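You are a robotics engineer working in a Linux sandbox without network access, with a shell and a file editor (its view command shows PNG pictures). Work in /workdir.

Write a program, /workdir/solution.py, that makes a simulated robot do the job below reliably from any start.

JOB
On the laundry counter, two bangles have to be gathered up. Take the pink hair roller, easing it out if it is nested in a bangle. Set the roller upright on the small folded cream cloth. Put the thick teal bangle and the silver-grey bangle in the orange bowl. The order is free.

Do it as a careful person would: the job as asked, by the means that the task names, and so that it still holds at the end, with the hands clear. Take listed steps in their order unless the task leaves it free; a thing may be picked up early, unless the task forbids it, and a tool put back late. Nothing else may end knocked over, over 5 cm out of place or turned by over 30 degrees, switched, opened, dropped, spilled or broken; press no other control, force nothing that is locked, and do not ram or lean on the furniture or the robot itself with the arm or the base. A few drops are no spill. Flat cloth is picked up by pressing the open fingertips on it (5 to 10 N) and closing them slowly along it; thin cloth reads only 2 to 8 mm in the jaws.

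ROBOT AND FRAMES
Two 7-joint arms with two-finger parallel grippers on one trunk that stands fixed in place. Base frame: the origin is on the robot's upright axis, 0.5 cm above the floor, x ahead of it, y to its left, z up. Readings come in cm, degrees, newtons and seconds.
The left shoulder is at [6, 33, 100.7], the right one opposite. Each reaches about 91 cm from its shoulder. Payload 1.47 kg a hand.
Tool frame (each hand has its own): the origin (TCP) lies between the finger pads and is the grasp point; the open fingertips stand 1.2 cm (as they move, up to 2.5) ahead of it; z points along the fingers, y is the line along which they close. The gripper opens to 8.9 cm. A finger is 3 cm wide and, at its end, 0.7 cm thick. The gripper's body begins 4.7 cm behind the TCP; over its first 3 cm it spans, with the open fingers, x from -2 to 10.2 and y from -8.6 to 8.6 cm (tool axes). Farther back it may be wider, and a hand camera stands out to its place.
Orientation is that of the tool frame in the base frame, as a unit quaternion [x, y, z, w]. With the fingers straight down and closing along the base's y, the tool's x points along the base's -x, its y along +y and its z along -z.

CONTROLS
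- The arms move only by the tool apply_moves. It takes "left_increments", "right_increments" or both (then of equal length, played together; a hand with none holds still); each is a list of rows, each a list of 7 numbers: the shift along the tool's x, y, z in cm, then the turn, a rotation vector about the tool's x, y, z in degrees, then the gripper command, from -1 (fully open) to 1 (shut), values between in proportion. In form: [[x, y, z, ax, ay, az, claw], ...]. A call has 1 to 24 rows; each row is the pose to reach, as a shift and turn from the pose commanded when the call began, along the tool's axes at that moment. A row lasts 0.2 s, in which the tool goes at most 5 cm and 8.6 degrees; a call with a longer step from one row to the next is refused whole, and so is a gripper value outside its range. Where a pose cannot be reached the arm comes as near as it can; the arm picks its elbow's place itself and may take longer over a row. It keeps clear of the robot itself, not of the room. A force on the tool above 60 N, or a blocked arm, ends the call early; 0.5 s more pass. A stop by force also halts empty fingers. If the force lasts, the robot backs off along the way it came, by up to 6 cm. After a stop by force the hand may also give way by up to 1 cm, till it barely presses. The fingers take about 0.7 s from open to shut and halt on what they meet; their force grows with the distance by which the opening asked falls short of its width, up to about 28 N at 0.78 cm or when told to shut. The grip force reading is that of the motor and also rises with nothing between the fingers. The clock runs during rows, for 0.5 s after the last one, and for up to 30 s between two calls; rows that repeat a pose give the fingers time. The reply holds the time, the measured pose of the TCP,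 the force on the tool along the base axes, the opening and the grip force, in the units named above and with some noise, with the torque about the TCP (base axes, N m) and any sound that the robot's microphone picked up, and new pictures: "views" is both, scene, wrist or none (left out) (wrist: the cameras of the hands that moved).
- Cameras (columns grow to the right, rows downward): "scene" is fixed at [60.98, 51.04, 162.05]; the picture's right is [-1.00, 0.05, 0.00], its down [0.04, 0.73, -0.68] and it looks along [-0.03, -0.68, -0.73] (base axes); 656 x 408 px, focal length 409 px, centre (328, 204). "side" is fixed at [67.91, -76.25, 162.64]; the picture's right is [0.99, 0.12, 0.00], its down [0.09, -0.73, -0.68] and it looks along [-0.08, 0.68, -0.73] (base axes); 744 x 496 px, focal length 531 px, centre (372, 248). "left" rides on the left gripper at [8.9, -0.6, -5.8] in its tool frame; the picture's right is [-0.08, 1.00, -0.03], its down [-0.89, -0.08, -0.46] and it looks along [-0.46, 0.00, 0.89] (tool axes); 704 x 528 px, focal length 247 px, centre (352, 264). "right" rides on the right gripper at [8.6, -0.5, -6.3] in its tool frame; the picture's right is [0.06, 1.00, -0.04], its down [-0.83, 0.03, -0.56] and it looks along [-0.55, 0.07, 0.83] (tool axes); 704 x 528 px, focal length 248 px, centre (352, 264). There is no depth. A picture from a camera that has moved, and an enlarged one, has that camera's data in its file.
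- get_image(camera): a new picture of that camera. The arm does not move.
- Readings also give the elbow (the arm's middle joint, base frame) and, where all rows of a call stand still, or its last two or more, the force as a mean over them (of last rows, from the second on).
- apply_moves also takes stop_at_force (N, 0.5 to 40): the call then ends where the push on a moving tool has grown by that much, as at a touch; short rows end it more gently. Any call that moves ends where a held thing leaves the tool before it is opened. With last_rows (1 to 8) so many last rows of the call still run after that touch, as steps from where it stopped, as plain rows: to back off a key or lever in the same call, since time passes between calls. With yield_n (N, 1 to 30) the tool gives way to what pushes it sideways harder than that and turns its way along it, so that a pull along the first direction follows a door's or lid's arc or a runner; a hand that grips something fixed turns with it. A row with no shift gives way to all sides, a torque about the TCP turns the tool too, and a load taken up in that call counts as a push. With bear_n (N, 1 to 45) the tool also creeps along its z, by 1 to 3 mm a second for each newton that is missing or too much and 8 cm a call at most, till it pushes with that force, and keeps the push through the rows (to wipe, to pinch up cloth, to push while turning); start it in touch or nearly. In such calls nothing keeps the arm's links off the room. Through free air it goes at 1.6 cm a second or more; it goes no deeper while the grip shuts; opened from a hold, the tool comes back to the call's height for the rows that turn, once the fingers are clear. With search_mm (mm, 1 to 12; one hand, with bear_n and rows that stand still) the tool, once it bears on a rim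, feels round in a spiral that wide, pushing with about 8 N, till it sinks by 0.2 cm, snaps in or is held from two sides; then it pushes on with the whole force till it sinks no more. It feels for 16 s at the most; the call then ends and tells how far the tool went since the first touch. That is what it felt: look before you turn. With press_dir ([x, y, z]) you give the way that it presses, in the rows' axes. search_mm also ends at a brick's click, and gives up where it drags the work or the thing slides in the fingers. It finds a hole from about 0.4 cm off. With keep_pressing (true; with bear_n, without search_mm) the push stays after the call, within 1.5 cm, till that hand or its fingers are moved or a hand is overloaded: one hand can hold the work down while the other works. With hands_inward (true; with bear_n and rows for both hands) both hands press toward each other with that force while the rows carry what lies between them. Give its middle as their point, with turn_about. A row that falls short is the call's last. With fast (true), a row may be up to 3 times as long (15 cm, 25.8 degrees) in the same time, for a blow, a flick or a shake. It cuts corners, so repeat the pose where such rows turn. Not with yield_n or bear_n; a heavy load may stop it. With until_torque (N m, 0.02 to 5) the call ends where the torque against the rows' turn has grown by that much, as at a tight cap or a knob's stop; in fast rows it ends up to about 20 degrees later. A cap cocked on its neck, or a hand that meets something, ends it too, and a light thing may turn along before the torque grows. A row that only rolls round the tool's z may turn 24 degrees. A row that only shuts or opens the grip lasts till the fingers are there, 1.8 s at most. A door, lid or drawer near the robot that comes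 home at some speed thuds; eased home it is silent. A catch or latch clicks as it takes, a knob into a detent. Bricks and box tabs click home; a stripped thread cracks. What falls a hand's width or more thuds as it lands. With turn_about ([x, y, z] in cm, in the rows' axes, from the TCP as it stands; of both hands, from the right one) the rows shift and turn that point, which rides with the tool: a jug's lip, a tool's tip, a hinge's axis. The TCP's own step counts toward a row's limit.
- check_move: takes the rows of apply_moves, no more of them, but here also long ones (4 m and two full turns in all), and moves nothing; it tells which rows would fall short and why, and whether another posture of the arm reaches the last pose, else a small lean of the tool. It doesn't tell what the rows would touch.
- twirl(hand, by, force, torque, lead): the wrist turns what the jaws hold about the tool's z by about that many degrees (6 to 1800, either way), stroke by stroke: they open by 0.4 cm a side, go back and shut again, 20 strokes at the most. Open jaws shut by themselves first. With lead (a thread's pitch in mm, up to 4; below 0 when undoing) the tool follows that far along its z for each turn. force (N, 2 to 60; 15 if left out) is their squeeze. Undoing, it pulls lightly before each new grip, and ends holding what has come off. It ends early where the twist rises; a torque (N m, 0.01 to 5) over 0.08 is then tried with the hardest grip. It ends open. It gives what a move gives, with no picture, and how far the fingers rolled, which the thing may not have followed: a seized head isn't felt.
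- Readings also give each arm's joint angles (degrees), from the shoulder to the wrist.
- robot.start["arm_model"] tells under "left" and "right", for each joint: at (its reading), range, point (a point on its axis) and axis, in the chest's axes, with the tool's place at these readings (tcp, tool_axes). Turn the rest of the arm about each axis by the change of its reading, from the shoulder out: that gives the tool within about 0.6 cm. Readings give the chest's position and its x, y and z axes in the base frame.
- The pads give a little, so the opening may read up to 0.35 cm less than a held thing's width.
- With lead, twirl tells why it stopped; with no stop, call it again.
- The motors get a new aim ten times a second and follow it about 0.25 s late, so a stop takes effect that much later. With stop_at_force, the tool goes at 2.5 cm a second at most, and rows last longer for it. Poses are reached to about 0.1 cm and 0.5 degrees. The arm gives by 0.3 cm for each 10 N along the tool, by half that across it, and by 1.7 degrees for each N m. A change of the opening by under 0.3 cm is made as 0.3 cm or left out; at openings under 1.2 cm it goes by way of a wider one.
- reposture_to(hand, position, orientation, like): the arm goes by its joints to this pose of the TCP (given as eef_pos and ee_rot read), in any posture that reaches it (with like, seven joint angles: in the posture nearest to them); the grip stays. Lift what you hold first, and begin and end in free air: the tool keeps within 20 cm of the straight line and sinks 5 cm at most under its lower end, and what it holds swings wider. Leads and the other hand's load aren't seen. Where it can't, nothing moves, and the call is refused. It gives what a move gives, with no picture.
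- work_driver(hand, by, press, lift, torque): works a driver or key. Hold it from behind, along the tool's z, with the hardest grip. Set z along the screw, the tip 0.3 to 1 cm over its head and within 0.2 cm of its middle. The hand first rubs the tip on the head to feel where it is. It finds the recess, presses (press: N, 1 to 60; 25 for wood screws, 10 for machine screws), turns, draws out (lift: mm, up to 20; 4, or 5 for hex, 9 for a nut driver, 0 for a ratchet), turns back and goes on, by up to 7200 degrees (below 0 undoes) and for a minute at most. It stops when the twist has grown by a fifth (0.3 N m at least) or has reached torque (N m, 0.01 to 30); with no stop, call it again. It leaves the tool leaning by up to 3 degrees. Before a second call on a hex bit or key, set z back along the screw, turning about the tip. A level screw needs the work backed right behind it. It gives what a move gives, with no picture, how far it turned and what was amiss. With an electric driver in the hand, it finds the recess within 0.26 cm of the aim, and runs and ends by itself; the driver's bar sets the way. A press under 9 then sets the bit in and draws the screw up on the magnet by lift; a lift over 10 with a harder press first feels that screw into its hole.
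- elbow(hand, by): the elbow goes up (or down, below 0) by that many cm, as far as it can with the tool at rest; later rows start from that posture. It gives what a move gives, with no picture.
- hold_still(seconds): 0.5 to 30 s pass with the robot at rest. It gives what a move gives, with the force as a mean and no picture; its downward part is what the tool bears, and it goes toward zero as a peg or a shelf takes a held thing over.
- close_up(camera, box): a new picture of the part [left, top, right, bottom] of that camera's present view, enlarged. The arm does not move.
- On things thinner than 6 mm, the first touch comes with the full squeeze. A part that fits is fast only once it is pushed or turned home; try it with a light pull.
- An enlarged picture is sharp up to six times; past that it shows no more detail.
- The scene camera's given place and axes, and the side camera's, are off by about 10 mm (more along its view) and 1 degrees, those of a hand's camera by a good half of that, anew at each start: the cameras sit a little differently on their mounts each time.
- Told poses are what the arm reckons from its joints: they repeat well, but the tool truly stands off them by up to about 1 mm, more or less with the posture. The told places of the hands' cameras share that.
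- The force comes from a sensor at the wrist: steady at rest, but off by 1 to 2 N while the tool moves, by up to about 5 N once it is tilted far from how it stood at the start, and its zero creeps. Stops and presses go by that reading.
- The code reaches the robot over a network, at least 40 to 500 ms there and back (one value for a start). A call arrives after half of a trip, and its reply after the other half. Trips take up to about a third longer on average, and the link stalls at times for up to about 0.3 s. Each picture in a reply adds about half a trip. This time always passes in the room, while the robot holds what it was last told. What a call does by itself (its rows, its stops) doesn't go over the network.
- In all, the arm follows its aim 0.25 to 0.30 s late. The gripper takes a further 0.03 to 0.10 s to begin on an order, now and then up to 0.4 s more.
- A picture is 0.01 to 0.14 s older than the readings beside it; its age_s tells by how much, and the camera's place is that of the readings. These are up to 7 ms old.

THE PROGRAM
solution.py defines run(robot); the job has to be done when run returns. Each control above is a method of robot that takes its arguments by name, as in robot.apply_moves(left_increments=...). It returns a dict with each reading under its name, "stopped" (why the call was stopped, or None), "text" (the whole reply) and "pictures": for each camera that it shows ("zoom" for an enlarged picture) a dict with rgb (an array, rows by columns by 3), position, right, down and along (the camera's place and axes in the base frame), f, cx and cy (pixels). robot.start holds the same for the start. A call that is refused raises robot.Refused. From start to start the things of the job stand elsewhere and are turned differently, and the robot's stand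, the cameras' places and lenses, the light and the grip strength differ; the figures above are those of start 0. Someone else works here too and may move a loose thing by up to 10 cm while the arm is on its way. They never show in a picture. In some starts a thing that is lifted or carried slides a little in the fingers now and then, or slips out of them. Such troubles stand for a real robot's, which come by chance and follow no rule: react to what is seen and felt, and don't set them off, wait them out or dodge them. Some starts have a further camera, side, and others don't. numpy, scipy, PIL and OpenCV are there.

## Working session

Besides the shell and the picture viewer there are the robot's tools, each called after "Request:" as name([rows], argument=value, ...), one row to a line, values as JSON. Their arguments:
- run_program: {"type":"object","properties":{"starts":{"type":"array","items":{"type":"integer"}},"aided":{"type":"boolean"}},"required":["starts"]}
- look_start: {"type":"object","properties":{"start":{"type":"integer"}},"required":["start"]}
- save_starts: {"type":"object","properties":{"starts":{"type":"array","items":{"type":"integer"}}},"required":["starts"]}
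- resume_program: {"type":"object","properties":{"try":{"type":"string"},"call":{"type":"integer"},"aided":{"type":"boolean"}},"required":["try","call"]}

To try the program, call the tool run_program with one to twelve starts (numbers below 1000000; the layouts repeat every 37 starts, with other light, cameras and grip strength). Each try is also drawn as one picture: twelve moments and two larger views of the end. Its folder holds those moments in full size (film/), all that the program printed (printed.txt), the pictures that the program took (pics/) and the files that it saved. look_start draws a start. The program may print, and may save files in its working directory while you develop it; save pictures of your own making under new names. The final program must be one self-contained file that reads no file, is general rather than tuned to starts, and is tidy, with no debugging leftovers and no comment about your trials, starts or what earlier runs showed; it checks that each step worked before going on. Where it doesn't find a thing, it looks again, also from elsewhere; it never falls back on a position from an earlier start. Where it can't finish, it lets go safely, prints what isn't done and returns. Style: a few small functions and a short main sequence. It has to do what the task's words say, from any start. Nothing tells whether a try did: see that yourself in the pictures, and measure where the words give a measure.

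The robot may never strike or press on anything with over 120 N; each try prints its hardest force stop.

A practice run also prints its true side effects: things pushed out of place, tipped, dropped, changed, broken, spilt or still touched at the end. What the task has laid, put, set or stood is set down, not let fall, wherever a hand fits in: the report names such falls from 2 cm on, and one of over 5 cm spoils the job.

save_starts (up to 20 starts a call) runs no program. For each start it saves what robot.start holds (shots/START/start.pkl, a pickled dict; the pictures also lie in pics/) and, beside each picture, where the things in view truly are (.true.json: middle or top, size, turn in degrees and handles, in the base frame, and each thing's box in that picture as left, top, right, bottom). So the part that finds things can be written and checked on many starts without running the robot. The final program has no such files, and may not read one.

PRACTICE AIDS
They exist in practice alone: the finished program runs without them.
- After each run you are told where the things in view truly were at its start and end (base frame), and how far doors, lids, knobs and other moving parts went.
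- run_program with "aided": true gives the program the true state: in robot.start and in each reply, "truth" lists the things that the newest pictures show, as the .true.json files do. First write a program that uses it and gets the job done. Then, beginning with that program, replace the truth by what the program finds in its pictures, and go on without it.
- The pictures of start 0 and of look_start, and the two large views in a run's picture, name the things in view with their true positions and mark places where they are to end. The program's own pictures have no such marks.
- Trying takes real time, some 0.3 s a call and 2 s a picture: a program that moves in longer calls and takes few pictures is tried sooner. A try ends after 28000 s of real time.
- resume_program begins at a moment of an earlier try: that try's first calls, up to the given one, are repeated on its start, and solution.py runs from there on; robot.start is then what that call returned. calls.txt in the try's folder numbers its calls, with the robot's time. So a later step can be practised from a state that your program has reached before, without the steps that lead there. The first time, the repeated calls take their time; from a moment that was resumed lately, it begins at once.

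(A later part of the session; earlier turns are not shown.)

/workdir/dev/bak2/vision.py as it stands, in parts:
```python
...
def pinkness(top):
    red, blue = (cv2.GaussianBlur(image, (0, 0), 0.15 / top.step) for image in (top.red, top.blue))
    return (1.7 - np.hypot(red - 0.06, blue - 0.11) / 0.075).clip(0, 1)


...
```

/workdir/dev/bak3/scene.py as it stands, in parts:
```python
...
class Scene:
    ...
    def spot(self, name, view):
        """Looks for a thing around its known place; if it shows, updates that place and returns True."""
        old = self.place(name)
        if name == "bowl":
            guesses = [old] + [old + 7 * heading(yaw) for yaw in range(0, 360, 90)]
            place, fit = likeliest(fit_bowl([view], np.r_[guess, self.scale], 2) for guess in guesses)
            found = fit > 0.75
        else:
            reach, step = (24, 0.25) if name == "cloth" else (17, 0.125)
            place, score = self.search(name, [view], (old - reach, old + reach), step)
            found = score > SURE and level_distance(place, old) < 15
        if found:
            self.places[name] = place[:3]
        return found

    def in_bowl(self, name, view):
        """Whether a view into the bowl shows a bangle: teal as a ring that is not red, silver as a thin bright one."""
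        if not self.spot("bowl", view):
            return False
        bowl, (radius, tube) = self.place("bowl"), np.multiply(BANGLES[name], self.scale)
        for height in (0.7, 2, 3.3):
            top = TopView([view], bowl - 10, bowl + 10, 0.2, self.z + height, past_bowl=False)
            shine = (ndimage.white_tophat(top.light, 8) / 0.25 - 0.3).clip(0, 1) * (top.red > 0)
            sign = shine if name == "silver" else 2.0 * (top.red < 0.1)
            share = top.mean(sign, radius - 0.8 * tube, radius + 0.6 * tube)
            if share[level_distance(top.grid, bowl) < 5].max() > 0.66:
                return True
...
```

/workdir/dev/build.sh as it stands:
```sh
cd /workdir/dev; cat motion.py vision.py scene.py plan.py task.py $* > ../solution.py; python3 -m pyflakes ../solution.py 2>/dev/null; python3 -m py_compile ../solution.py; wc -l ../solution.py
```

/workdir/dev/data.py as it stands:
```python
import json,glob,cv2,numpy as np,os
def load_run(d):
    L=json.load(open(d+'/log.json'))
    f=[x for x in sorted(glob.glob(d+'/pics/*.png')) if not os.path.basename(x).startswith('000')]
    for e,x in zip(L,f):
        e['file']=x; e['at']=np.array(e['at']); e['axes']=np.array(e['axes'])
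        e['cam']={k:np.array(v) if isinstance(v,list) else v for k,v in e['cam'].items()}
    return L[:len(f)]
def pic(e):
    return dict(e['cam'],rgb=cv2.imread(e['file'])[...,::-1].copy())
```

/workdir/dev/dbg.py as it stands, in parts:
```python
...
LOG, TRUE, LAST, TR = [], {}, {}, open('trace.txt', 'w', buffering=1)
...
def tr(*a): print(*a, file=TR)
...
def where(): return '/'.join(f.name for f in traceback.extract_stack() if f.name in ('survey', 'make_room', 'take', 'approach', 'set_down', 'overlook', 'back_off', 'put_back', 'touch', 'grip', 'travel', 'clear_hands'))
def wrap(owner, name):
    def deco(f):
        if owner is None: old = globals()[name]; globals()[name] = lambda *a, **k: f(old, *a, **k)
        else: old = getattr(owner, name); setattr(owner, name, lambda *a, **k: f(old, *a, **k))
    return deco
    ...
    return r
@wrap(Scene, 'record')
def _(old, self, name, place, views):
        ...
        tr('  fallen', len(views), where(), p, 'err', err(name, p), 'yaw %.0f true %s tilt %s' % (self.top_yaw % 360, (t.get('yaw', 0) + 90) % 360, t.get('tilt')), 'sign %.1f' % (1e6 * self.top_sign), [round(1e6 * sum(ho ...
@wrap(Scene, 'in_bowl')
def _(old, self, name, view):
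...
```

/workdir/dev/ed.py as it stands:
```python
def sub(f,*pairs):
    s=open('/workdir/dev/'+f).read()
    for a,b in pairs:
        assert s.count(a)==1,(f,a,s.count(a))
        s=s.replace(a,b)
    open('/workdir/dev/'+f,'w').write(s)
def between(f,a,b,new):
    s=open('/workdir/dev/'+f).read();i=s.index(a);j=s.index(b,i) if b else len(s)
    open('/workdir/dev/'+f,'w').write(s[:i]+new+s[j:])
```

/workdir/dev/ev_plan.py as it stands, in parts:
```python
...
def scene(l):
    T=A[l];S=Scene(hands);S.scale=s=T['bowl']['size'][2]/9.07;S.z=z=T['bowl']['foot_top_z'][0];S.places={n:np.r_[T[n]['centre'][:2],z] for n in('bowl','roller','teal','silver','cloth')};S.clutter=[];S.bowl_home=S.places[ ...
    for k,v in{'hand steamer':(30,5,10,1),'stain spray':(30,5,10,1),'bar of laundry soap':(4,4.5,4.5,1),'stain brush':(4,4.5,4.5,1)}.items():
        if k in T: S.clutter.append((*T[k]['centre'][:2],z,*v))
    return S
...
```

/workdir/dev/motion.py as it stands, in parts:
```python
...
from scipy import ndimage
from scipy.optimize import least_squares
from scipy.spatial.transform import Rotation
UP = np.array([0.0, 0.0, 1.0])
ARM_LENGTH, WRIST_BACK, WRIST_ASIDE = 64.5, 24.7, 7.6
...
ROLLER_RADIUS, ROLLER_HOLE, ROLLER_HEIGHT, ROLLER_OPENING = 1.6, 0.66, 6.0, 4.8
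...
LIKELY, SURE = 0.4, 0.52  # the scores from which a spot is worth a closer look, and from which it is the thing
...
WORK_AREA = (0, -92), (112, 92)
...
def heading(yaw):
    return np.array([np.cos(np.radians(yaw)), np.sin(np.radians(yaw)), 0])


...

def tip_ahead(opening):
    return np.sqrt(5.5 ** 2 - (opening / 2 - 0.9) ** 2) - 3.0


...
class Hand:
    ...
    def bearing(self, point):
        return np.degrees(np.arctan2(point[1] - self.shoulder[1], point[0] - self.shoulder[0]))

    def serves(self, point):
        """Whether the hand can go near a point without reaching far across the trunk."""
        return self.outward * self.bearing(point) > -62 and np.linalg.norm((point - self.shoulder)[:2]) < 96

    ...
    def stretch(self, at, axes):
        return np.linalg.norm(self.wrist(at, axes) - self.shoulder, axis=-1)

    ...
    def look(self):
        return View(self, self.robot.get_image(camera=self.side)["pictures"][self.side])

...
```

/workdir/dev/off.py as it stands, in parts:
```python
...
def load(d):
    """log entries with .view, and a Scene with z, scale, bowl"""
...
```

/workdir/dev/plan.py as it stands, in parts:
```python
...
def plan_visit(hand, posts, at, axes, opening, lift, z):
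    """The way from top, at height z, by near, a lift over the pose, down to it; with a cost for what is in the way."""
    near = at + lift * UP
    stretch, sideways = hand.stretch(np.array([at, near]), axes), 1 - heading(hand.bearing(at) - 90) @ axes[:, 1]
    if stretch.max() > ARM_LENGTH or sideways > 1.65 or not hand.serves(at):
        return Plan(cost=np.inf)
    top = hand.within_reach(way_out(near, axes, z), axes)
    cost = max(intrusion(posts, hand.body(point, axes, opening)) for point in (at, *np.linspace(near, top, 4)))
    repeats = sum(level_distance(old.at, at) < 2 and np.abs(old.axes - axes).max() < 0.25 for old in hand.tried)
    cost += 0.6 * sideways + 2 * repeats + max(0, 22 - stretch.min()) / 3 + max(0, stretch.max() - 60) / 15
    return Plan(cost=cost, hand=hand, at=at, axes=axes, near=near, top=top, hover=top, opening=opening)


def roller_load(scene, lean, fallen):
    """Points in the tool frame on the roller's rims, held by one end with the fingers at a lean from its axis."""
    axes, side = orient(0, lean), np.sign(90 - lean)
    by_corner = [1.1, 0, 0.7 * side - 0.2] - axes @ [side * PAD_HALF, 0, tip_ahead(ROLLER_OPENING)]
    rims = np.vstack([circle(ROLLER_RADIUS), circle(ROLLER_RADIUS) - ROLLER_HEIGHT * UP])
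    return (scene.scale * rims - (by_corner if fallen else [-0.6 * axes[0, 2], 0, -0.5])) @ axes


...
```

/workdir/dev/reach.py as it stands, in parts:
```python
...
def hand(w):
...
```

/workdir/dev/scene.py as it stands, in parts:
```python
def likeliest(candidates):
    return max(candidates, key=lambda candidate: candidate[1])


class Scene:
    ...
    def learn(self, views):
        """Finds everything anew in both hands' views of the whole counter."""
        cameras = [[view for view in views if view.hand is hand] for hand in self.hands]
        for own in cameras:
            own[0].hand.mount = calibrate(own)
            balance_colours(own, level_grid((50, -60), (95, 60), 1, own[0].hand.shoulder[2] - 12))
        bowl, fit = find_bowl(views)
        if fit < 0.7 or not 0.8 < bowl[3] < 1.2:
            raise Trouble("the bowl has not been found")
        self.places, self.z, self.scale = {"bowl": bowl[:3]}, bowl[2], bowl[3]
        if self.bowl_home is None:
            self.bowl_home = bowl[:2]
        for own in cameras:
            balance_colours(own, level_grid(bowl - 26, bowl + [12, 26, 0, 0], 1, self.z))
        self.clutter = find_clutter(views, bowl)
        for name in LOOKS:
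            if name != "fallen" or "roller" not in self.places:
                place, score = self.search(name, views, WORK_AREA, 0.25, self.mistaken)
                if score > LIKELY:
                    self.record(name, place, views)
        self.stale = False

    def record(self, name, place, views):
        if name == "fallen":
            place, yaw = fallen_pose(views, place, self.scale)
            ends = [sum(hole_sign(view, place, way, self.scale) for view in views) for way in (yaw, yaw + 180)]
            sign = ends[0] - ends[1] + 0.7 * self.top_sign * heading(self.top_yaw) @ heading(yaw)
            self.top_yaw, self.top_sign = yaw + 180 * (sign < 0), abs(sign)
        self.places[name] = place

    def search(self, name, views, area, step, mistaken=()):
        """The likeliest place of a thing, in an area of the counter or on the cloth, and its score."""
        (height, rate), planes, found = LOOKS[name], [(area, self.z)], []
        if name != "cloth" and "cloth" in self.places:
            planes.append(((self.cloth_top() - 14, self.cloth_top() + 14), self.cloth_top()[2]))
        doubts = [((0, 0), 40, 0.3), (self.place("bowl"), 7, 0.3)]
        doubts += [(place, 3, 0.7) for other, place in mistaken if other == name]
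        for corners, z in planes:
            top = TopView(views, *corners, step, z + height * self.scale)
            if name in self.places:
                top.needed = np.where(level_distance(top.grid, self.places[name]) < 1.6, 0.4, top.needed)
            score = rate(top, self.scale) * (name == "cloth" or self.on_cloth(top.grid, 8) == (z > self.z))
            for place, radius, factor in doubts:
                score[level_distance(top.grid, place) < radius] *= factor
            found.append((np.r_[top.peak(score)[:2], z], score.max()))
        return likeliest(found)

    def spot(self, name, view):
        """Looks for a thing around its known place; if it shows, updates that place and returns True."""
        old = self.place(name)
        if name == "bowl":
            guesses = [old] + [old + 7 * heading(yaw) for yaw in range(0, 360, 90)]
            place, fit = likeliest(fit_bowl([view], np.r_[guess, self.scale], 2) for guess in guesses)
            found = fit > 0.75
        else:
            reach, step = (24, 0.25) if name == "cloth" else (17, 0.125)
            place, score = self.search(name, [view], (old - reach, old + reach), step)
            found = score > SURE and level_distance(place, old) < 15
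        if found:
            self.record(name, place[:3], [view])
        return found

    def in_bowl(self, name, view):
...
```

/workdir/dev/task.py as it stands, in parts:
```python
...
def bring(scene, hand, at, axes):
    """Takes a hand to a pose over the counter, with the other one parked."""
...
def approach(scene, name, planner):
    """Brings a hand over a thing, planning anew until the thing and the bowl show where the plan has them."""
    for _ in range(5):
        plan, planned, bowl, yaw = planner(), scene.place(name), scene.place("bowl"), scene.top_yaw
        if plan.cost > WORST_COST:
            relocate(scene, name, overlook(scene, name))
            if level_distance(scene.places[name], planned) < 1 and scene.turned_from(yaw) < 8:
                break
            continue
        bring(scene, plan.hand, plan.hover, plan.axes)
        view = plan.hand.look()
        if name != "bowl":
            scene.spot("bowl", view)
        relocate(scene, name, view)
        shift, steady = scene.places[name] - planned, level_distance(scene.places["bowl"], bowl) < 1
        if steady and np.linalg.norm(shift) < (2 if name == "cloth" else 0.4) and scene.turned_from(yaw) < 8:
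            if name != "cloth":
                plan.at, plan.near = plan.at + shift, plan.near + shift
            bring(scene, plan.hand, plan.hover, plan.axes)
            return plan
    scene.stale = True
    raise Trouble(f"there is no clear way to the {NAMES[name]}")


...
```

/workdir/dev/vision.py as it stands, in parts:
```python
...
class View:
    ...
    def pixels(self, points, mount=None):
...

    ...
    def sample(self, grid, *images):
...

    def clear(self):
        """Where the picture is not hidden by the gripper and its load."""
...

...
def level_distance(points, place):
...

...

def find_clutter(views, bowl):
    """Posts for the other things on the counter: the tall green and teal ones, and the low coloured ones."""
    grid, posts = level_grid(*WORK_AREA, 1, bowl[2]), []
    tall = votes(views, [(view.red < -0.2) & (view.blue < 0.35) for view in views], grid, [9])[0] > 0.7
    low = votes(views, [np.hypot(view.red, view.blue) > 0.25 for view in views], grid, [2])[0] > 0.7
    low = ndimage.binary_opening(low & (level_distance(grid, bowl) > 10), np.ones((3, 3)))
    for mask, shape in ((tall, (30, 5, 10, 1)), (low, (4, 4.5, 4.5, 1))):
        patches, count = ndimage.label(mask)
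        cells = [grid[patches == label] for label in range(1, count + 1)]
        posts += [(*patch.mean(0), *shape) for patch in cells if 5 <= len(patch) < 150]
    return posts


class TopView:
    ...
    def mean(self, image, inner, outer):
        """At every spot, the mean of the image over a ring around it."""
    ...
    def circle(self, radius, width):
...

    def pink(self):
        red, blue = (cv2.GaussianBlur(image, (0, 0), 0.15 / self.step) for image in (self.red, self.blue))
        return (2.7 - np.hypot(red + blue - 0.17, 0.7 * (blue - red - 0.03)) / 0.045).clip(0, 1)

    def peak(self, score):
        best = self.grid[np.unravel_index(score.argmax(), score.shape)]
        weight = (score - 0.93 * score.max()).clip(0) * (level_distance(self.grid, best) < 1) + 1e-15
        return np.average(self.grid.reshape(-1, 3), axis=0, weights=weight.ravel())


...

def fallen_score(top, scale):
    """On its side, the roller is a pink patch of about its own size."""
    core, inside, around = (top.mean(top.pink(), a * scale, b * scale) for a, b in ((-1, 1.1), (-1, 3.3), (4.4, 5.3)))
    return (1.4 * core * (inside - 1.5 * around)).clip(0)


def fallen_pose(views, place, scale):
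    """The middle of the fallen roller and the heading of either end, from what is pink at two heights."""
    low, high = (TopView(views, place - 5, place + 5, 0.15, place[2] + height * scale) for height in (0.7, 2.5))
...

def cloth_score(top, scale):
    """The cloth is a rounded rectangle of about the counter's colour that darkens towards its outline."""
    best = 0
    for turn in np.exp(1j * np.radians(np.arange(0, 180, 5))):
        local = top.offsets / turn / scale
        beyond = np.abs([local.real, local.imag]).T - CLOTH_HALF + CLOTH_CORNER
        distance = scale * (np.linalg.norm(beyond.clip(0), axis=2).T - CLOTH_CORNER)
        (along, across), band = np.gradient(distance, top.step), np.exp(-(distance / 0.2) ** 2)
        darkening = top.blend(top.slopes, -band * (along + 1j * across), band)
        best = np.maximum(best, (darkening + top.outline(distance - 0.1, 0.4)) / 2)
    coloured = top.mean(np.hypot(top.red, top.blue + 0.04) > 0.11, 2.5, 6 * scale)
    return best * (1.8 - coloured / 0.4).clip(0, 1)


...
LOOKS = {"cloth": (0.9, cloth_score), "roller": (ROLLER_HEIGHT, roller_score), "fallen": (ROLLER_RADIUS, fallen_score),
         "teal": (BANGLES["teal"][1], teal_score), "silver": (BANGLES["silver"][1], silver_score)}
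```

```bash
cd /workdir/runs; cat > ../dev/ft.sh <<'E'
cd /workdir/runs; for d in $*; do echo == $d; sed -n '/test knock\|left the tool\|test drop/,$p' $d/trace.txt | grep -E "fallen|TROUBLE|plan |search cloth 1 approach|take/touch|moved|search roller" | sed -e 's/stopped in row.*//' -e 's/  */ /g' | cut -c1-150 | head -${N:-40}; done
E
sh ../dev/ft.sh 026_start380{0,1,2,3,4}; sed -n '/test knock/,$p' 026_start3805/trace.txt | grep -v survey | cut -c1-170 | head -50
```

```text
== 026_start3800
 TROUBLE test knock towards 325 at [77.15 12.53 84.25]
 TROUBLE the hair roller has not been found
 search roller 12 survey [80.43 10.75 84.25] score 0.74 err [ 0.03 -0.05]
 search roller 1 take/approach [80.48 10.82 84.25] score 0.95 err [0.08 0.02]
 plan roller left cost 0.8 tilt 40 turn -0 roll -0 [80.11 10.93 89.49] lean 40 
 search roller 1 take [80.51 10.81 84.25] score 0.66 err [0.11 0.01]
 search cloth 1 approach [89.16 10.45 84.25] score 0.79 err [-0.04 -0.05]
 plan cloth left cost 0.3 tilt 40 turn -0 roll -0 [88.61 10.55 90.64] lean 40 
 search roller 1 [88.97 10.5 85.4 ] score 0.78 err [ 0.07 -0. ]
 search roller 1 [89.03 10.49 85.4 ] score 0.79 err [ 0.13 -0.01]
== 026_start3801
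 TROUBLE test knock towards 36 at [64.26 25.41 85.26]
 TROUBLE the hair roller has not been found
 search roller 12 survey [66.83 27.9 85.14] score 0.80 err [ 0.03 -0. ]
 search roller 1 [66.81 27.91 85.14] score 0.81 err [0.01 0.01]
 search roller 1 [66.81 27.91 85.14] score 0.81 err [0.01 0.01]
== 026_start3802
 TROUBLE test knock towards 113 at [56.46 57.4 96.92]
 TROUBLE the hair roller has not been found
 search roller 12 survey [36.25 24.9 95.81] score 0.27 err [-17.85 -37.2 ]
 search fallen 12 survey [54.11 62.18 97.1 ] score 0.80 err [0.01 0.08]
 fallen 12 survey [54.07 62.21 97.1 ] err [-0.03 0.11] yaw 115 true 295.0 tilt 90 sign 46.7 [6.8, -39.9]
 search fallen 1 take/approach [54.33 61.63 97.1 ] score 0.68 err [ 0.23 -0.47]
 fallen 1 take/approach [54.26 61.81 97.1 ] err [ 0.16 -0.29] yaw 112 true 295.0 tilt 90 sign 148.0 [115.4, 0.0]
 search fallen 1 take/approach [54.31 61.63 97.1 ] score 0.69 err [ 0.21 -0.47]
 fallen 1 take/approach [54.25 61.81 97.1 ] err [ 0.15 -0.29] yaw 112 true 295.0 tilt 90 sign 217.1 [113.5, 0.0]
 plan fallen left cost 0.6 tilt 28 turn -102 roll -180 [ 52.94 64.98 100.47] lean 62 
 search fallen 1 take [56.87 57.08 97.1 ] score 0.61 err [ 2.77 -5.02]
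 fallen 1 take [55.28 59.49 97.1 ] err [ 1.18 -2.61] yaw 115 true 295.0 tilt 90 sign 310.9 [159.1, 0.0]
 TROUBLE the fallen hair roller or the bowl does not show where it was
 search roller 12 survey [ 2.63 -61. 95.79] score 0.30 err [ -51.47 -123.1 ]
 search fallen 12 survey [54.28 62.11 97.08] score 0.82 err [0.18 0.01]
 fallen 12 survey [54.2 62.2 97.08] err [0.1 0.1] yaw 115 true 295.0 tilt 90 sign 276.7 [0.0, -59.1]
 search fallen 1 take/approach [54.29 61.72 97.08] score 0.68 err [ 0.19 -0.38]
 fallen 1 take/approach [54.18 61.9 97.08] err [ 0.08 -0.2 ] yaw 113 true 295.0 tilt 90 sign 305.9 [112.3, 0.0]
 plan fallen left cost 0.6 tilt 31 turn -74 roll -150 [ 52.35 64.84 100.39] lean 62 
 search fallen 1 take [53.38 62.8 97.08] score 0.65 err [-0.72 0.7 ]
 fallen 1 take [54.38 61.57 97.08] err [ 0.28 -0.53] yaw 114 true 295.0 tilt 90 sign 853.4 [639.2, 0.0]
 l t 253.3 take/touch [ 52.35 64.89 100.02] w 4.76 F [0.3, -0.2, 1.0] q [-38 14 -9 98 36 70 51] 
 search cloth 1 approach [58.05 59.96 95.79] score 0.77 err [0.05 0.06]
 plan cloth left cost -0.0 tilt 62 turn -0 roll -0 [ 56.39 58.98 103.73] lean 62 
 search roller 1 [57.87 59.36 97.08] score 0.71 err [ 0.17 -0.04]
 search roller 1 [57.87 59.36 97.08] score 0.73 err [ 0.17 -0.04]
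== 026_start3803
 TROUBLE test knock towards 100 at [ 59.7 -12.91 93.83]
 TROUBLE the hair roller has not been found
 search roller 12 survey [59.37 -9.12 93.83] score 0.89 err [-0.03 0.08]
 search roller 1 [59.43 -9.17 93.83] score 0.89 err [0.03 0.03]
 search roller 1 [59.44 -9.16 93.83] score 0.90 err [0.04 0.04]
== 026_start3804
 TROUBLE test knock towards 131 at [74.46 13.92 83.54]
 TROUBLE the hair roller has not been found
 search roller 12 survey [104.75 45.75 82.38] score 0.39 err [33.15 28.45]
 search fallen 12 survey [71.93 17.55 83.52] score 0.59 err [0.33 0.25]
 fallen 12 survey [71.81 17.53 83.52] err [0.21 0.23] yaw 129 true 128.0 tilt 90 sign 37.6 [37.5, -0.2]
 search fallen 1 take/approach [71.52 17.71 83.52] score 0.61 err [-0.08 0.41]
 fallen 1 take/approach [71.65 17.55 83.52] err [0.05 0.25] yaw 128 true 128.0 tilt 90 sign 26.3 [0.0, 0.0]
 plan fallen left cost 1.9 tilt 11 turn -10 roll 27 [73.46 15.07 86.45] lean 100 -45
 search fallen 1 take [71.2 17.89 83.52] score 0.72 err [-0.4 0.59]
 fallen 1 take [71.42 17.68 83.52] err [-0.18 0.38] yaw 127 true 128.0 tilt 90 sign 232.4 [0.0, -213.9]
 l t 212.8 take/touch [73.43 15.06 86.48] w 4.81 F [0.2, -0.6, 1.0] q [ -2 45 25 75 -19 52 -28] 
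 TROUBLE the fallen hair roller had to be turned first
 search roller 12 survey [103.46 53. 82.46] score 0.26 err [31.66 35.6 ]
 search fallen 12 survey [72.36 17.45 83.6 ] score 0.61 err [0.56 0.05]
 fallen 12 survey [72.14 17.46 83.6 ] err [0.34 0.06] yaw 82 true 83.0 tilt 90 sign 196.4 [9.1, -24.7]
 search fallen 1 take/approach [71.94 16.84 83.6 ] score 0.57 err [ 0.14 -0.56]
 fallen 1 take/approach [71.97 17.1 83.6 ] err [ 0.17 -0.3 ] yaw 87 true 83.0 tilt 90 sign 273.9 [136.7, 0.0]
 plan fallen left cost 0.8 tilt 34 turn -54 roll -142 [71.81 20.2 86.67] lean 62 
 search fallen 1 take [71.32 17.83 83.6 ] score 0.67 err [-0.48 0.43]
 fallen 1 take [71.66 16.4 83.6 ] err [-0.14 -1. ] yaw 84 true 83.0 tilt 90 sign 887.4 [695.9, 0.0]
 l t 315.0 take/touch [71.9 20.18 87.24] w 4.77 F [-0.5, -0.1, 0.9] q [-13 37 21 92 27 40 61] 
 moved roller [71.8 17.4 85.3] -> [72.1 17.3 85.3] tilt 90 in tool [-1.6 -0.4 3. ] -> [-1.6 -0.1 3.1]
 search cloth 1 approach [75.42 16.19 82.46] score 0.72 err [0.02 0.09]
 plan cloth left cost -0.0 tilt 62 turn -0 roll -0 [73.66 16.58 89.49] lean 62 
 search roller 1 [75.79 16.34 83.6 ] score 0.71 err [0.09 0.04]
 search roller 1 [75.76 16.34 83.6 ] score 0.68 err [0.06 0.04]
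  TROUBLE test knock towards 183 at [55.55 -1.36 92.01]
  TROUBLE the hair roller has not been found
  learn 16.8s [(47, -80, 30), (82, -71, 30), (96, -44, 30), (101, 66, 30), (49, -82, 4), (60, -66, 4), (72, -62, 4), (86, -75, 4), (90, -6, 4), (98, -47, 4), (108, 70, 4)
    r t 171.2 take/approach/travel [ 54.38  -4.49 109.41] w 8.89 F [-0.2, -0.4, 0.7] q [  4  47  45  38  -4 116  24]  
  search fallen 1 take/approach [47.72 -2.39 90.83] score 0.75 err [-2.78 -0.19]
  fallen 1 take/approach [48.04 -2.37 90.83] err [-2.46 -0.17] yaw 185 true 183.0 tilt 91 sign 70.7 [0.0, -70.7]
    r t 176.8 take/approach/travel [ 21.54 -65.54 122.98] w 8.89 F [-0.1, -0.4, 0.3] q [-67 -23   2  98   0  95   0]  
    r t 178.5 take/approach/travel [ 21.04 -65.72 122.65] w 8.89 F [0.0, -0.2, 0.6] q [-67 -24   1  99   1  94  -1]  
    l t 184.1 take/approach/travel [ 41.28  -3.25 109.85] w 8.89 F [-0.3, 1.2, 1.7] q [ -92 -104   24   93   85  129  175]  
  TROUBLE the left hand fell short
    l t 189.2 take/approach/travel [ 20.97  65.46 122.64] w 8.89 F [-0.6, 0.4, 0.4] q [-85 -25  13 100   7  95  -7]  
    l t 190.6 take/approach [ 21.21  65.58 122.69] w 8.89 F [-0.4, 0.5, 0.4] q [-63 -24  -1 100  -1  94   1]  
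    l t 195.2 take/approach/travel [ 41.08  -3.64 109.64] w 8.89 F [-0.3, 1.2, 1.7] q [ -94 -105   22   92   88  131  175]  
  TROUBLE the left hand fell short
  learn 16.3s [(82, -71, 30), (96, -45, 30), (101, 61, 30), (49, -83, 4), (60, -66, 4), (71, -62, 4), (78, -69, 4), (84, -74, 4), (82, -68, 4), (88, -82, 4), (90, -6, 4),
    r t 256.3 take/approach/travel [ 21.07 -65.6  122.57] w 8.89 F [-0.3, 0.2, 0.4] q [-45 -25 -14 100  -7  95   7]  
    l t 260.9 take/approach/travel [ 44.05  -2.86 109.56] w 8.89 F [-0.3, 1.1, 1.7] q [-102 -104   16   84   91  135  176]  
  TROUBLE the left hand fell short
    l t 265.9 take/approach/travel [ 21.32  65.57 122.89] w 8.89 F [-0.3, 0.6, 0.6] q [-107  -28   26   98   15   97  -14]  
    l t 268.5 take/approach [ 21.2   65.55 122.67] w 8.89 F [-0.2, 0.5, 0.6] q [-63 -24  -2 100  -1  94   1]  
    l t 273.4 take/approach/travel [ 43.72  -2.92 109.42] w 8.89 F [-0.4, 1.3, 1.9] q [-100 -103   20   84   88  133  175]  
  TROUBLE the left hand fell short
    l t 275.2 take/approach/travel [ 43.71  -2.89 109.47] w 8.89 F [-0.4, 1.5, 1.7] q [-100 -103   20   84   88  133  175]  
  TROUBLE the left hand fell short
    l t 279.5 take/approach/travel [ 21.17  65.58 122.87] w 8.89 F [-0.4, 0.5, 0.4] q [-100  -26   22   98   12   96  -12]  
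    l t 281.2 take/approach [ 21.22  65.58 122.68] w 8.89 F [-0.1, 0.5, 0.5] q [-62 -24  -2  99  -1  94   1]  
    l t 285.8 take/approach/travel [ 43.84  -2.83 109.62] w 8.89 F [0.1, 0.8, 1.1] q [ -98 -102   22   84   86  131  175]  
  TROUBLE the left hand fell short
    l t 287.4 take/approach/travel [ 43.9   -2.77 109.68] w 8.89 F [-0.5, 0.9, 1.4] q [ -98 -102   22   84   86  130  175]  
  TROUBLE the left hand fell short
    l t 292.4 take/approach/travel [ 21.18  65.55 122.78] w 8.89 F [-0.5, 0.7, 0.5] q [-97 -26  20  99  11  96 -10]  
    l t 294.8 take/approach [ 21.2   65.53 122.75] w 8.89 F [-0.5, 0.5, 0.6] q [-63 -24  -1 100  -1  94   1]  
    l t 299.3 take/approach/travel [ 43.83  -2.79 109.82] w 8.89 F [-0.3, 1.1, 1.4] q [ -98 -102   22   84   86  131  175]  
  TROUBLE the left hand fell short
    l t 300.9 take/approach/travel [ 43.8   -2.79 109.84] w 8.89 F [-0.3, 1.1, 1.4] q [ -98 -102   22   84   86  131  175]  
  TROUBLE the left hand fell short
    l t 305.2 take/approach/travel [ 21.15  65.66 122.65] w 8.89 F [-0.3, 0.5, 0.2] q [-97 -26  20  99  11  96 -11]  
    l t 306.8 take/approach [ 21.17  65.61 122.66] w 8.89 F [-0.4, 0.4, 0.7] q [-63 -24  -2  99  -1  94   1]  
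    l t 311.5 take/approach/travel [ 43.91  -2.86 109.9 ] w 8.89 F [-0.5, 1.3, 1.9] q [-101 -103   18   84   90  134  175]  
  TROUBLE the left hand fell short
    l t 313.0 take/approach/travel [ 43.9   -2.86 109.88] w 8.89 F [-0.4, 1.3, 1.8] q [-101 -103   18   84   90  134  175]  
  TROUBLE the left hand fell short
    l t 317.4 take/approach/travel [ 21.11  65.6  122.8 ] w 8.89 F [-0.4, 1.2, 0.4] q [-104  -27   24   99   14   97  -13]  
    l t 319.2 take/approach [ 21.18  65.61 122.74] w 8.89 F [0.1, 0.7, 0.2] q [-63 -24  -1  99  -1  94   1]  
    l t 323.9 take/approach/travel [ 44.02  -2.83 109.84] w 8.89 F [-0.7, 1.7, 1.7] q [-100 -103   19   84   89  133  175]  
  TROUBLE the left hand fell short
    l t 325.5 take/approach/travel [ 44.    -2.81 109.88] w 8.89 F [-0.4, 1.7, 1.6] q [-100 -103   19   84   89  133  175]  
  TROUBLE the left hand fell short
    l t 329.7 take/approach/travel [ 20.97  65.7  122.44] w 8.89 F [-0.7, 0.9, 1.1] q [-103  -27   23   99   13   96  -13]  
    l t 331.4 take/approach [ 21.19  65.56 122.67] w 8.89 F [-0.2, 0.6, 0.7] q [-63 -24  -1 100  -1  94   1]  
```

```bash
cd /workdir/dev; python3 - <<'E'
from ed import *
sub('motion.py',('import least_squares','import least_squares, minimize'),
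('''def tip_ahead(opening):''','''def roller_rims(radius=ROLLER_RADIUS):
    """Points on the rims of an upright roller, from its middle."""
    return np.vstack([circle(radius) + end * ROLLER_HEIGHT / 2 * UP for end in (1, -1)])


def tip_ahead(opening):'''))
between('vision.py','    def pink(self):','    def peak(','')
between('vision.py','def fallen_score(','def cloth_score(','''def fallen_score(top, scale):
    """On its side, the roller is a pink patch of about its own size."""
    rings = np.multiply([(-1, 1.1), (-1, 3.3), (4.4, 5.3)], scale)
    core, inside, around = (top.mean(pinkness(top), *ring) for ring in rings)
    return (1.4 * core * (inside - 1.5 * around)).clip(0)


''')
sub('vision.py',('''def find_clutter(views, bowl):''','''def pinkness(view):
    red, blue = (cv2.GaussianBlur(image, (0, 0), 0.8) for image in (view.red, view.blue))
    return (2.7 - np.hypot(red + blue - 0.17, 0.7 * (blue - red - 0.03)) / 0.045).clip(0, 1)


def lying(points, place, yaw, scale):
    """Where points of the upright roller, given from its middle, are when it lies with its top towards yaw."""
    return place + scale * (ROLLER_RADIUS * UP + points @ [heading(yaw + 90), UP, heading(yaw)])


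def fit_fallen(views, guess, free):
    """Fits the first few of the fallen roller's (yaw, x, y, foot height, scale) to the pink; also gives the overlap."""
    images = [(view, np.array([pinkness(view) * view.clear(), view.clear()]).reshape(2, -1)) for view in views]

    def covered(points):
        total = 0
        for view, image in images:
            hull = cv2.convexHull((8 * view.pixels(points)).astype(np.int32))
            mask = cv2.fillConvexPoly(np.zeros(view.light.shape, np.uint8), hull, 1, shift=3)
            total += image[:, np.flatnonzero(mask.view(bool))].sum(1)
        return total

    def misfit(values):
        yaw, *place, scale = *values, *guess[free:]
        (inside, area), (wider, _) = (covered(lying(size * roller_rims(1.4), place, yaw, scale)) for size in (1, 1.5))
        return -inside / (area + wider - inside + 50)

    simplex = guess[:free] + np.vstack([np.zeros(free), np.diag([25, 1, 1, 1][:free])])
    best = minimize(misfit, guess[:free], method="Nelder-Mead", tol=0.05, options={"initial_simplex": simplex})
    return np.r_[best.x, guess[free:]], -best.fun


def hole_sign(view, place, yaw, scale):
    """How clearly a view shows the dark hole (over 0) or the plain bottom (under 0) at an end of the fallen roller."""
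    rings = lying(np.array([circle(radius) for radius in (0.3, 0.7, 1.1)]) + ROLLER_HEIGHT / 2 * UP, place, yaw, scale)
    (light, clear), sight = view.sample(rings, view.light, view.clear()), view.pose()[0] - rings[0].mean(0)
    weight = clear.min() * max(0, sight @ heading(yaw) / np.linalg.norm(sight) - 0.35) / (sight @ sight)
    return weight * np.clip(np.percentile(light[2], 75) - np.percentile(light[:2], 10) - 0.3, -0.2, 0.2)


def find_clutter(views, bowl):'''))
between('scene.py','''        for name in LOOKS:
''','    def search(','''        for name in LOOKS:
            place, score = self.search(name, views, WORK_AREA, 0.25, self.mistaken)
            if score > LIKELY and name != "fallen":
                self.places[name] = place
            elif score > LIKELY and "roller" not in self.places and not self.spot_fallen(views, place, (0, 60, 120)):
                self.mistaken.append((name, place))
        self.stale = False

''')
sub('scene.py',('''            self.record(name, place[:3], [view])
        return found
''','''            self.places[name] = place[:3]
        return found

    def spot_fallen(self, views, place, yaws):
        """Looks for the fallen roller at a place; if it shows, notes how it lies and which end is its top."""
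        free = 4 if len(views) > 1 else 3
        (yaw, *place, _), fit = likeliest(fit_fallen(views, np.r_[yaw, place, self.scale], free) for yaw in yaws)
        if fit < SURE or abs(place[2] - self.z) > 2.5:
            return False
        ends = [sum(hole_sign(view, place, way, self.scale) for view in views) for way in (yaw, yaw + 180)]
        sign = ends[0] - ends[1] + 0.7 * self.top_sign * heading(self.top_yaw) @ heading(yaw)
        self.places["fallen"], self.top_yaw, self.top_sign = np.array(place), yaw + 180 * (sign < 0), abs(sign)
        return True
'''),
('''        if name == "bowl":
            guesses''','''        if name == "fallen":
            return self.spot_fallen([view], old, [self.top_yaw])
        if name == "bowl":
            guesses'''))
sub('plan.py',('''    rims = np.vstack([circle(ROLLER_RADIUS), circle(ROLLER_RADIUS) - ROLLER_HEIGHT * UP])
    return (scene.scale * rims - (by''','''    rims = scene.scale * (roller_rims() - ROLLER_HEIGHT / 2 * UP)
    return (rims - (by'''),
('''    stretch, sideways = hand.stretch(np.array([at, near]), axes), 1 - heading(hand.bearing(at) - 90) @ axes[:, 1]
    if stretch.max() > ARM_LENGTH or sideways > 1.65 or not hand.serves(at):''','''    stretch, sideways = hand.stretch(np.array([at, near]), axes), 1 - heading(hand.bearing(at) - 90) @ axes[:, 1]
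    if stretch.max() > ARM_LENGTH or sideways > 1.4 or not hand.serves(at):'''))
sub('task.py',('''        bring(scene, plan.hand, plan.hover, plan.axes)
        view = plan.hand.look()
''','''        try:
            bring(scene, plan.hand, plan.hover, plan.axes)
        except OutOfReach:
            plan.hand.tried.append(plan)
            continue
        view = plan.hand.look()
'''))
between('dbg.py',"@wrap(Scene, 'record')","@wrap(Scene, 'in_bowl')","""@wrap(None, 'fit_fallen')
def _(old, views, *a):
    p, q = old(views, *a); t = TRUE.get('roller', {}).get('centre', np.zeros(3)); tr('     fit fallen', p[:4], '%.2f' % q, 'err', p[1:4] + 1.6 * p[4] * UP - t); return p, q
@wrap(Scene, 'spot_fallen')
def _(old, self, views, *a):
    r = old(self, views, *a); t = TRUE.get('roller', {}); LOG[-1]['uses'].append('fallen')
    if r:
        p = self.places['fallen']
        tr('  fallen', len(views), where(), 'yaw %.0f true %s tilt %s' % (self.top_yaw % 360, (t.get('yaw', 0) + 90) % 180, t.get('tilt')), 'sign %.0f' % (1e6 * self.top_sign), [round(1e6 * sum(hole_sign(v, p, self.top_yaw + k, self.scale) for v in views)) for k in (0, 180)])
    return r
""")
E
cat > ev_fit.py <<'E'
from off import *
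def f(d):
    L,view,S=load(d);out=[];i=0;n=0;pose=None;tiles=[]
    while i<len(L) and n<3:
        t=L[i]['truth'].get('roller')
        sv=i+12<=len(L) and all(e['tag']=='survey' for e in L[i:i+12])
        k=12 if sv else 1
        t=L[i+k-1]['truth'].get('roller');es=L[i:i+k];i+=k
        if not t or not 60<t['tilt']<120 or es[0]['loads']: continue
        vs=[view(e) for e in es];c=np.array(t['centre']);t0=time.time()
        if sv:
            n+=1;S.places['cloth']=np.r_[L[i-1]['truth']['cloth']['centre'][:2],S.z]
            p,sc=S.search('fallen',vs,(c-15,c+15),.25)
            pose,q=likeliest(fit_fallen(vs,np.r_[y,p,S.scale],4) for y in (0,60,120))
        elif pose is not None and level_distance(es[0]['at'],c)<14:
            sc=0;pose,q=fit_fallen(vs,pose,3)
        else: continue
        sg=[round(1e6*sum(hole_sign(v,pose[1:4],pose[0]+k,S.scale) for v in vs)) for k in (0,180)]
        out.append('%s %d %s sc %.2f fit %.2f err %s yaw %.0f err %.0f tilt %d %s %.1fs'%(d[-13:],i-1,es[0]['tag'],sc,q,(pose[1:4]+1.6*S.scale*UP-c).round(1),pose[0]%360,(pose[0]-t['yaw'])%180-90,t['tilt'],sg,time.time()-t0))
        if len(out)>5: break
    return out
for o in sum(pmap(f,sum((runs(p) for p in sys.argv[1:]),[])),[]): print(o)
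E
time python3 ev_fit.py '011*' '012*' '020*' '026*'
```

```text
011_start2019 25 survey sc 0.85 fit 0.88 err [ 0.  -0.  -0.1] yaw 25 err -0 tilt 90 [0, 0] 1.9s
011_start2019 26 fallen sc 0.00 fit 0.90 err [ 0.1 -0.  -0.1] yaw 26 err 1 tilt 90 [0, 0] 0.1s
011_start2019 41 survey sc 0.82 fit 0.89 err [ 0.  -0.  -0.1] yaw 25 err -0 tilt 90 [0, 0] 1.9s
011_start2019 54 survey sc 0.84 fit 0.89 err [ 0. -0.  0.] yaw 25 err 0 tilt 90 [0, 0] 2.1s
011_start2025 25 survey sc 0.80 fit 0.86 err [ 0.  -0.1 -0.1] yaw 318 err 0 tilt 90 [3, -27] 2.0s
011_start2025 26 fallen sc 0.00 fit 0.90 err [ 0.1 -0.3 -0.1] yaw 318 err 0 tilt 90 [0, 0] 0.1s
011_start2025 27 take/approach sc 0.00 fit 0.89 err [ 0.1 -0.3 -0.1] yaw 319 err 1 tilt 90 [0, 0] 0.1s
011_start2025 28 take sc 0.00 fit 0.90 err [ 0.2 -0.4 -0.1] yaw 318 err -0 tilt 90 [0, 0] 0.1s
011_start2025 41 survey sc 0.79 fit 0.88 err [ 0.1 -0.1 -0.1] yaw 319 err 1 tilt 90 [0, -23] 1.8s
011_start2025 42 take/approach sc 0.00 fit 0.91 err [-0.  -0.2 -0.1] yaw 319 err 1 tilt 90 [0, 0] 0.1s
011_start2027 25 survey sc 0.70 fit 0.82 err [0.  0.  0.5] yaw 66 err 13 tilt 78 [19, 40] 1.8s
011_start2027 26 fallen sc 0.00 fit 0.90 err [-0.2 -0.1  0.5] yaw 63 err 10 tilt 78 [0, 0] 0.1s
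011_start2027 27 take/approach sc 0.00 fit 0.89 err [-0.2 -0.1  0.5] yaw 64 err 11 tilt 78 [0, 0] 0.1s
011_start2027 28 take sc 0.00 fit 0.86 err [-0.2 -0.2  0.5] yaw 65 err 12 tilt 78 [0, 0] 0.1s
011_start2027 41 survey sc 0.75 fit 0.85 err [-0.  -0.1 -0. ] yaw 68 err 8 tilt 78 [13, 39] 2.0s
011_start2027 42 take/approach sc 0.00 fit 0.86 err [-0.1 -0.1 -0. ] yaw 74 err 14 tilt 78 [0, 0] 0.1s
011_start2028 25 survey sc 0.78 fit 0.89 err [-0.1 -0.  -0.1] yaw 126 err -0 tilt 90 [-35, 0] 1.6s
011_start2028 26 fallen sc 0.00 fit 0.90 err [-0.  -0.1 -0.1] yaw 126 err -0 tilt 90 [0, 0] 0.1s
011_start2028 27 take/approach sc 0.00 fit 0.90 err [-0.1 -0.1 -0.1] yaw 126 err -0 tilt 90 [0, 0] 0.1s
011_start2028 28 take sc 0.00 fit 0.89 err [-0.1  0.1 -0.1] yaw 127 err 1 tilt 90 [0, 0] 0.1s
011_start2028 41 survey sc 0.80 fit 0.90 err [-0.1 -0.  -0.2] yaw 125 err -1 tilt 90 [-36, 0] 1.6s
011_start2028 60 survey sc 0.79 fit 0.90 err [-0.  -0.1 -0.2] yaw 125 err -1 tilt 90 [-38, 0] 1.6s
012_start2020 25 survey sc 0.82 fit 0.89 err [ 0.1  0.1 -0. ] yaw 196 err 0 tilt 90 [-7, 0] 1.5s
012_start2020 26 take/approach sc 0.00 fit 0.89 err [-0.  0. -0.] yaw 196 err -0 tilt 90 [0, 0] 0.1s
012_start2020 27 take sc 0.00 fit 0.90 err [-0.1  0.1 -0. ] yaw 195 err -1 tilt 90 [0, 0] 0.1s
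012_start2020 33 overlook sc 0.00 fit 0.00 err [-8.7 -0.7 -1.1] yaw 195 err -8 tilt 90 [0, 0] 0.0s
012_start2020 42 take/approach sc 0.00 fit 0.00 err [-8.7 -0.7 -1.1] yaw 195 err -8 tilt 90 [0, 0] 0.0s
012_start2020 43 take sc 0.00 fit 0.00 err [-8.7 -0.7 -1.1] yaw 195 err -8 tilt 90 [0, 0] 0.1s
012_start2021 25 survey sc 0.68 fit 0.84 err [-0.   0.  -0.1] yaw 146 err 1 tilt 90 [-27, 0] 1.9s
012_start2021 26 take/approach sc 0.00 fit 0.86 err [-0.  -0.1 -0.1] yaw 146 err 1 tilt 90 [0, 0] 0.1s
012_start2021 27 take sc 0.00 fit 0.87 err [-0.  -0.1 -0.1] yaw 145 err 0 tilt 90 [0, 0] 0.1s
012_start2022 25 survey sc 0.72 fit 0.82 err [-0. -0.  0.] yaw 14 err 0 tilt 90 [0, 0] 1.5s
012_start2022 26 take/approach sc 0.00 fit 0.81 err [ 0. -0.  0.] yaw 14 err 0 tilt 90 [152, 0] 0.1s
012_start2022 27 take/approach sc 0.00 fit 0.87 err [-0.1 -0.   0. ] yaw 16 err 2 tilt 90 [0, 0] 0.1s
012_start2022 28 take/approach sc 0.00 fit 0.81 err [ 0.2 -0.   0. ] yaw 12 err -2 tilt 90 [155, 0] 0.1s
012_start2022 29 take/approach sc 0.00 fit 0.91 err [-0.1  0.2  0. ] yaw 16 err 2 tilt 90 [0, 0] 0.1s
012_start2022 30 take/approach sc 0.00 fit 0.82 err [ 0.  -0.1  0. ] yaw 14 err -0 tilt 90 [86, 0] 0.1s
012_start2030 25 survey sc 0.81 fit 0.85 err [-0.1 -0.   0.1] yaw 150 err -1 tilt 84 [-33, 0] 1.6s
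012_start2030 26 take/approach sc 0.00 fit 0.89 err [0.1 0.1 0.1] yaw 152 err 1 tilt 84 [0, 0] 0.1s
012_start2030 27 take sc 0.00 fit 0.89 err [0.  0.1 0.1] yaw 152 err 1 tilt 84 [0, 0] 0.1s
012_start2030 28 take/approach sc 0.00 fit 0.88 err [-0.   0.1  0.1] yaw 153 err 2 tilt 84 [0, 0] 0.0s
012_start2030 29 take sc 0.00 fit 0.91 err [-0.   0.1  0.1] yaw 152 err 1 tilt 84 [0, 0] 0.1s
012_start2030 31 take sc 0.00 fit 0.84 err [ 0.2 -0.2  0.1] yaw 152 err 1 tilt 84 [-171, 0] 0.1s
020_start3742 25 survey sc 0.84 fit 0.88 err [ 0.1 -0.  -0.1] yaw 1 err 1 tilt 90 [0, -7] 1.6s
020_start3742 37 survey sc 0.82 fit 0.88 err [ 0.1 -0.   0. ] yaw 180 err 0 tilt 90 [-4, 0] 1.7s
020_start3742 49 survey sc 0.82 fit 0.88 err [ 0.1 -0.  -0. ] yaw 360 err -0 tilt 90 [0, -6] 2.1s
020_start3750 25 survey sc 0.82 fit 0.89 err [-0.  -0.1  0.2] yaw 150 err 0 tilt 90 [-16, 0] 1.7s
020_start3750 37 survey sc 0.80 fit 0.89 err [ 0.  -0.1  0.1] yaw 330 err -0 tilt 90 [0, -26] 1.5s
020_start3750 49 survey sc 0.80 fit 0.89 err [-0.  -0.1  0.1] yaw 149 err -1 tilt 90 [-24, 0] 1.5s
026_start3802 25 survey sc 0.80 fit 0.90 err [-0.   0.1 -0. ] yaw 295 err 0 tilt 90 [-40, 7] 1.6s
026_start3802 26 take/approach sc 0.00 fit 0.87 err [-0.   0.1 -0. ] yaw 293 err -2 tilt 90 [0, 115] 0.1s
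026_start3802 27 take/approach sc 0.00 fit 0.87 err [-0.1  0.1 -0. ] yaw 293 err -2 tilt 90 [0, 112] 0.1s
026_start3802 28 take sc 0.00 fit 0.85 err [-0.   0.3 -0. ] yaw 293 err -2 tilt 90 [0, 731] 0.1s
026_start3802 40 survey sc 0.82 fit 0.90 err [ 0.1  0.1 -0.3] yaw 116 err 1 tilt 90 [0, -57] 1.6s
026_start3802 41 take/approach sc 0.00 fit 0.86 err [ 0.1 -0.1 -0.3] yaw 112 err -3 tilt 90 [108, 0] 0.1s
026_start3804 25 survey sc 0.60 fit 0.77 err [ 0.   0.1 -0.1] yaw 126 err -2 tilt 90 [38, 1] 1.5s
026_start3804 26 take/approach sc 0.00 fit 0.81 err [-0.1  0.1 -0.1] yaw 130 err 2 tilt 90 [0, 0] 0.1s
026_start3804 27 take sc 0.00 fit 0.84 err [-0.1  0.  -0.1] yaw 129 err 1 tilt 90 [0, -208] 0.1s
026_start3804 39 survey sc 0.60 fit 0.74 err [ 0.2  0.1 -0.2] yaw 84 err 1 tilt 90 [10, -26] 1.9s
026_start3804 40 take/approach sc 0.00 fit 0.76 err [ 0.1 -0.2 -0.2] yaw 83 err -0 tilt 90 [132, 0] 0.1s
026_start3804 41 take sc 0.00 fit 0.79 err [ 0.  -0.1 -0.2] yaw 81 err -2 tilt 90 [766, 0] 0.1s
026_start3805 25 survey sc 0.66 fit 0.74 err [-0.1 -0.2  0.1] yaw 189 err 6 tilt 91 [0, 0] 1.5s
026_start3805 26 take/approach sc 0.00 fit 0.71 err [-1.4 -0.3  0.1] yaw 188 err 5 tilt 91 [0, -98] 0.1s
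026_start3805 38 survey sc 0.63 fit 0.80 err [ 0.  -0.1  0.2] yaw 10 err 7 tilt 91 [0, 0] 1.8s
026_start3805 50 survey sc 0.64 fit 0.79 err [ 0.  -0.2 -0.1] yaw 9 err 6 tilt 91 [0, 0] 1.5s
real	0m41.067s
user	1m16.360s
sys	0m2.874s
```

```bash
cd /workdir/dev; cat > mk_fit.py <<'E'
from off import *
rows=[];tiles=[]
for a in sys.argv[1:]:
    d,ii=a.split(':');L,view,S=load(runs('*'+d)[-1])
    for i in map(int,ii.split(',')):
        e=L[i];t=e['truth']['roller'];v=view(e);p=np.array(t['centre']);px=v.pixels(p);dist=np.linalg.norm(p-v.pose()[0])
        pose,q=fit_fallen([v],np.r_[t['yaw']+90,p-1.6*S.scale*UP,S.scale],3)
        r=int(6.5*v.focal/dist);k=210/(2*r)
        A,B=(cv2.resize(cv2.getRectSubPix(im,(2*r,2*r),tuple(map(float,px))),(210,210),interpolation=cv2.INTER_CUBIC) for im in (v.rgb,np.dstack([(255*pinkness(v)*v.clear()).astype(np.uint8)]*3)))
        f=lambda P:((v.pixels(P)-px)*k+105).astype(np.int32)
        cv2.polylines(B,[cv2.convexHull(f(lying(roller_rims(1.4),pose[1:4],pose[0],S.scale)))],True,(255,0,0))
        txt=''
        for yaw in (pose[0],pose[0]+180):
            rings=lying(np.array([circle(x) for x in (.3,.7,1.1)])+3*UP,pose[1:4],yaw,S.scale);s=v.pose()[0]-rings[0].mean(0);fc=s@heading(yaw)/np.linalg.norm(s)
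            if fc>.2:
                light=v.sample(rings,v.light)[0];txt='f%.2f c%.2f'%(fc,np.percentile(light[2],75)-np.percentile(light[:2],10));cv2.polylines(B,[f(rings[2])],True,(0,200,0))
        cv2.putText(A,'%s %d %s'%(d[-4:],i,txt),(2,12),0,.45,(255,255,0));tiles+=[A,B]
while len(tiles)%6: tiles.append(np.zeros((210,210,3),np.uint8))
cv2.imwrite('m1.jpg',np.vstack([np.hstack(tiles[i:i+6]) for i in range(0,len(tiles),6)])[...,::-1])
E
python3 mk_fit.py 3805:26,19,25 3804:27,40,41 3802:26,28,41 2027:19,24,25 2030:31 2022:26,30
```

```text
(no output)
```

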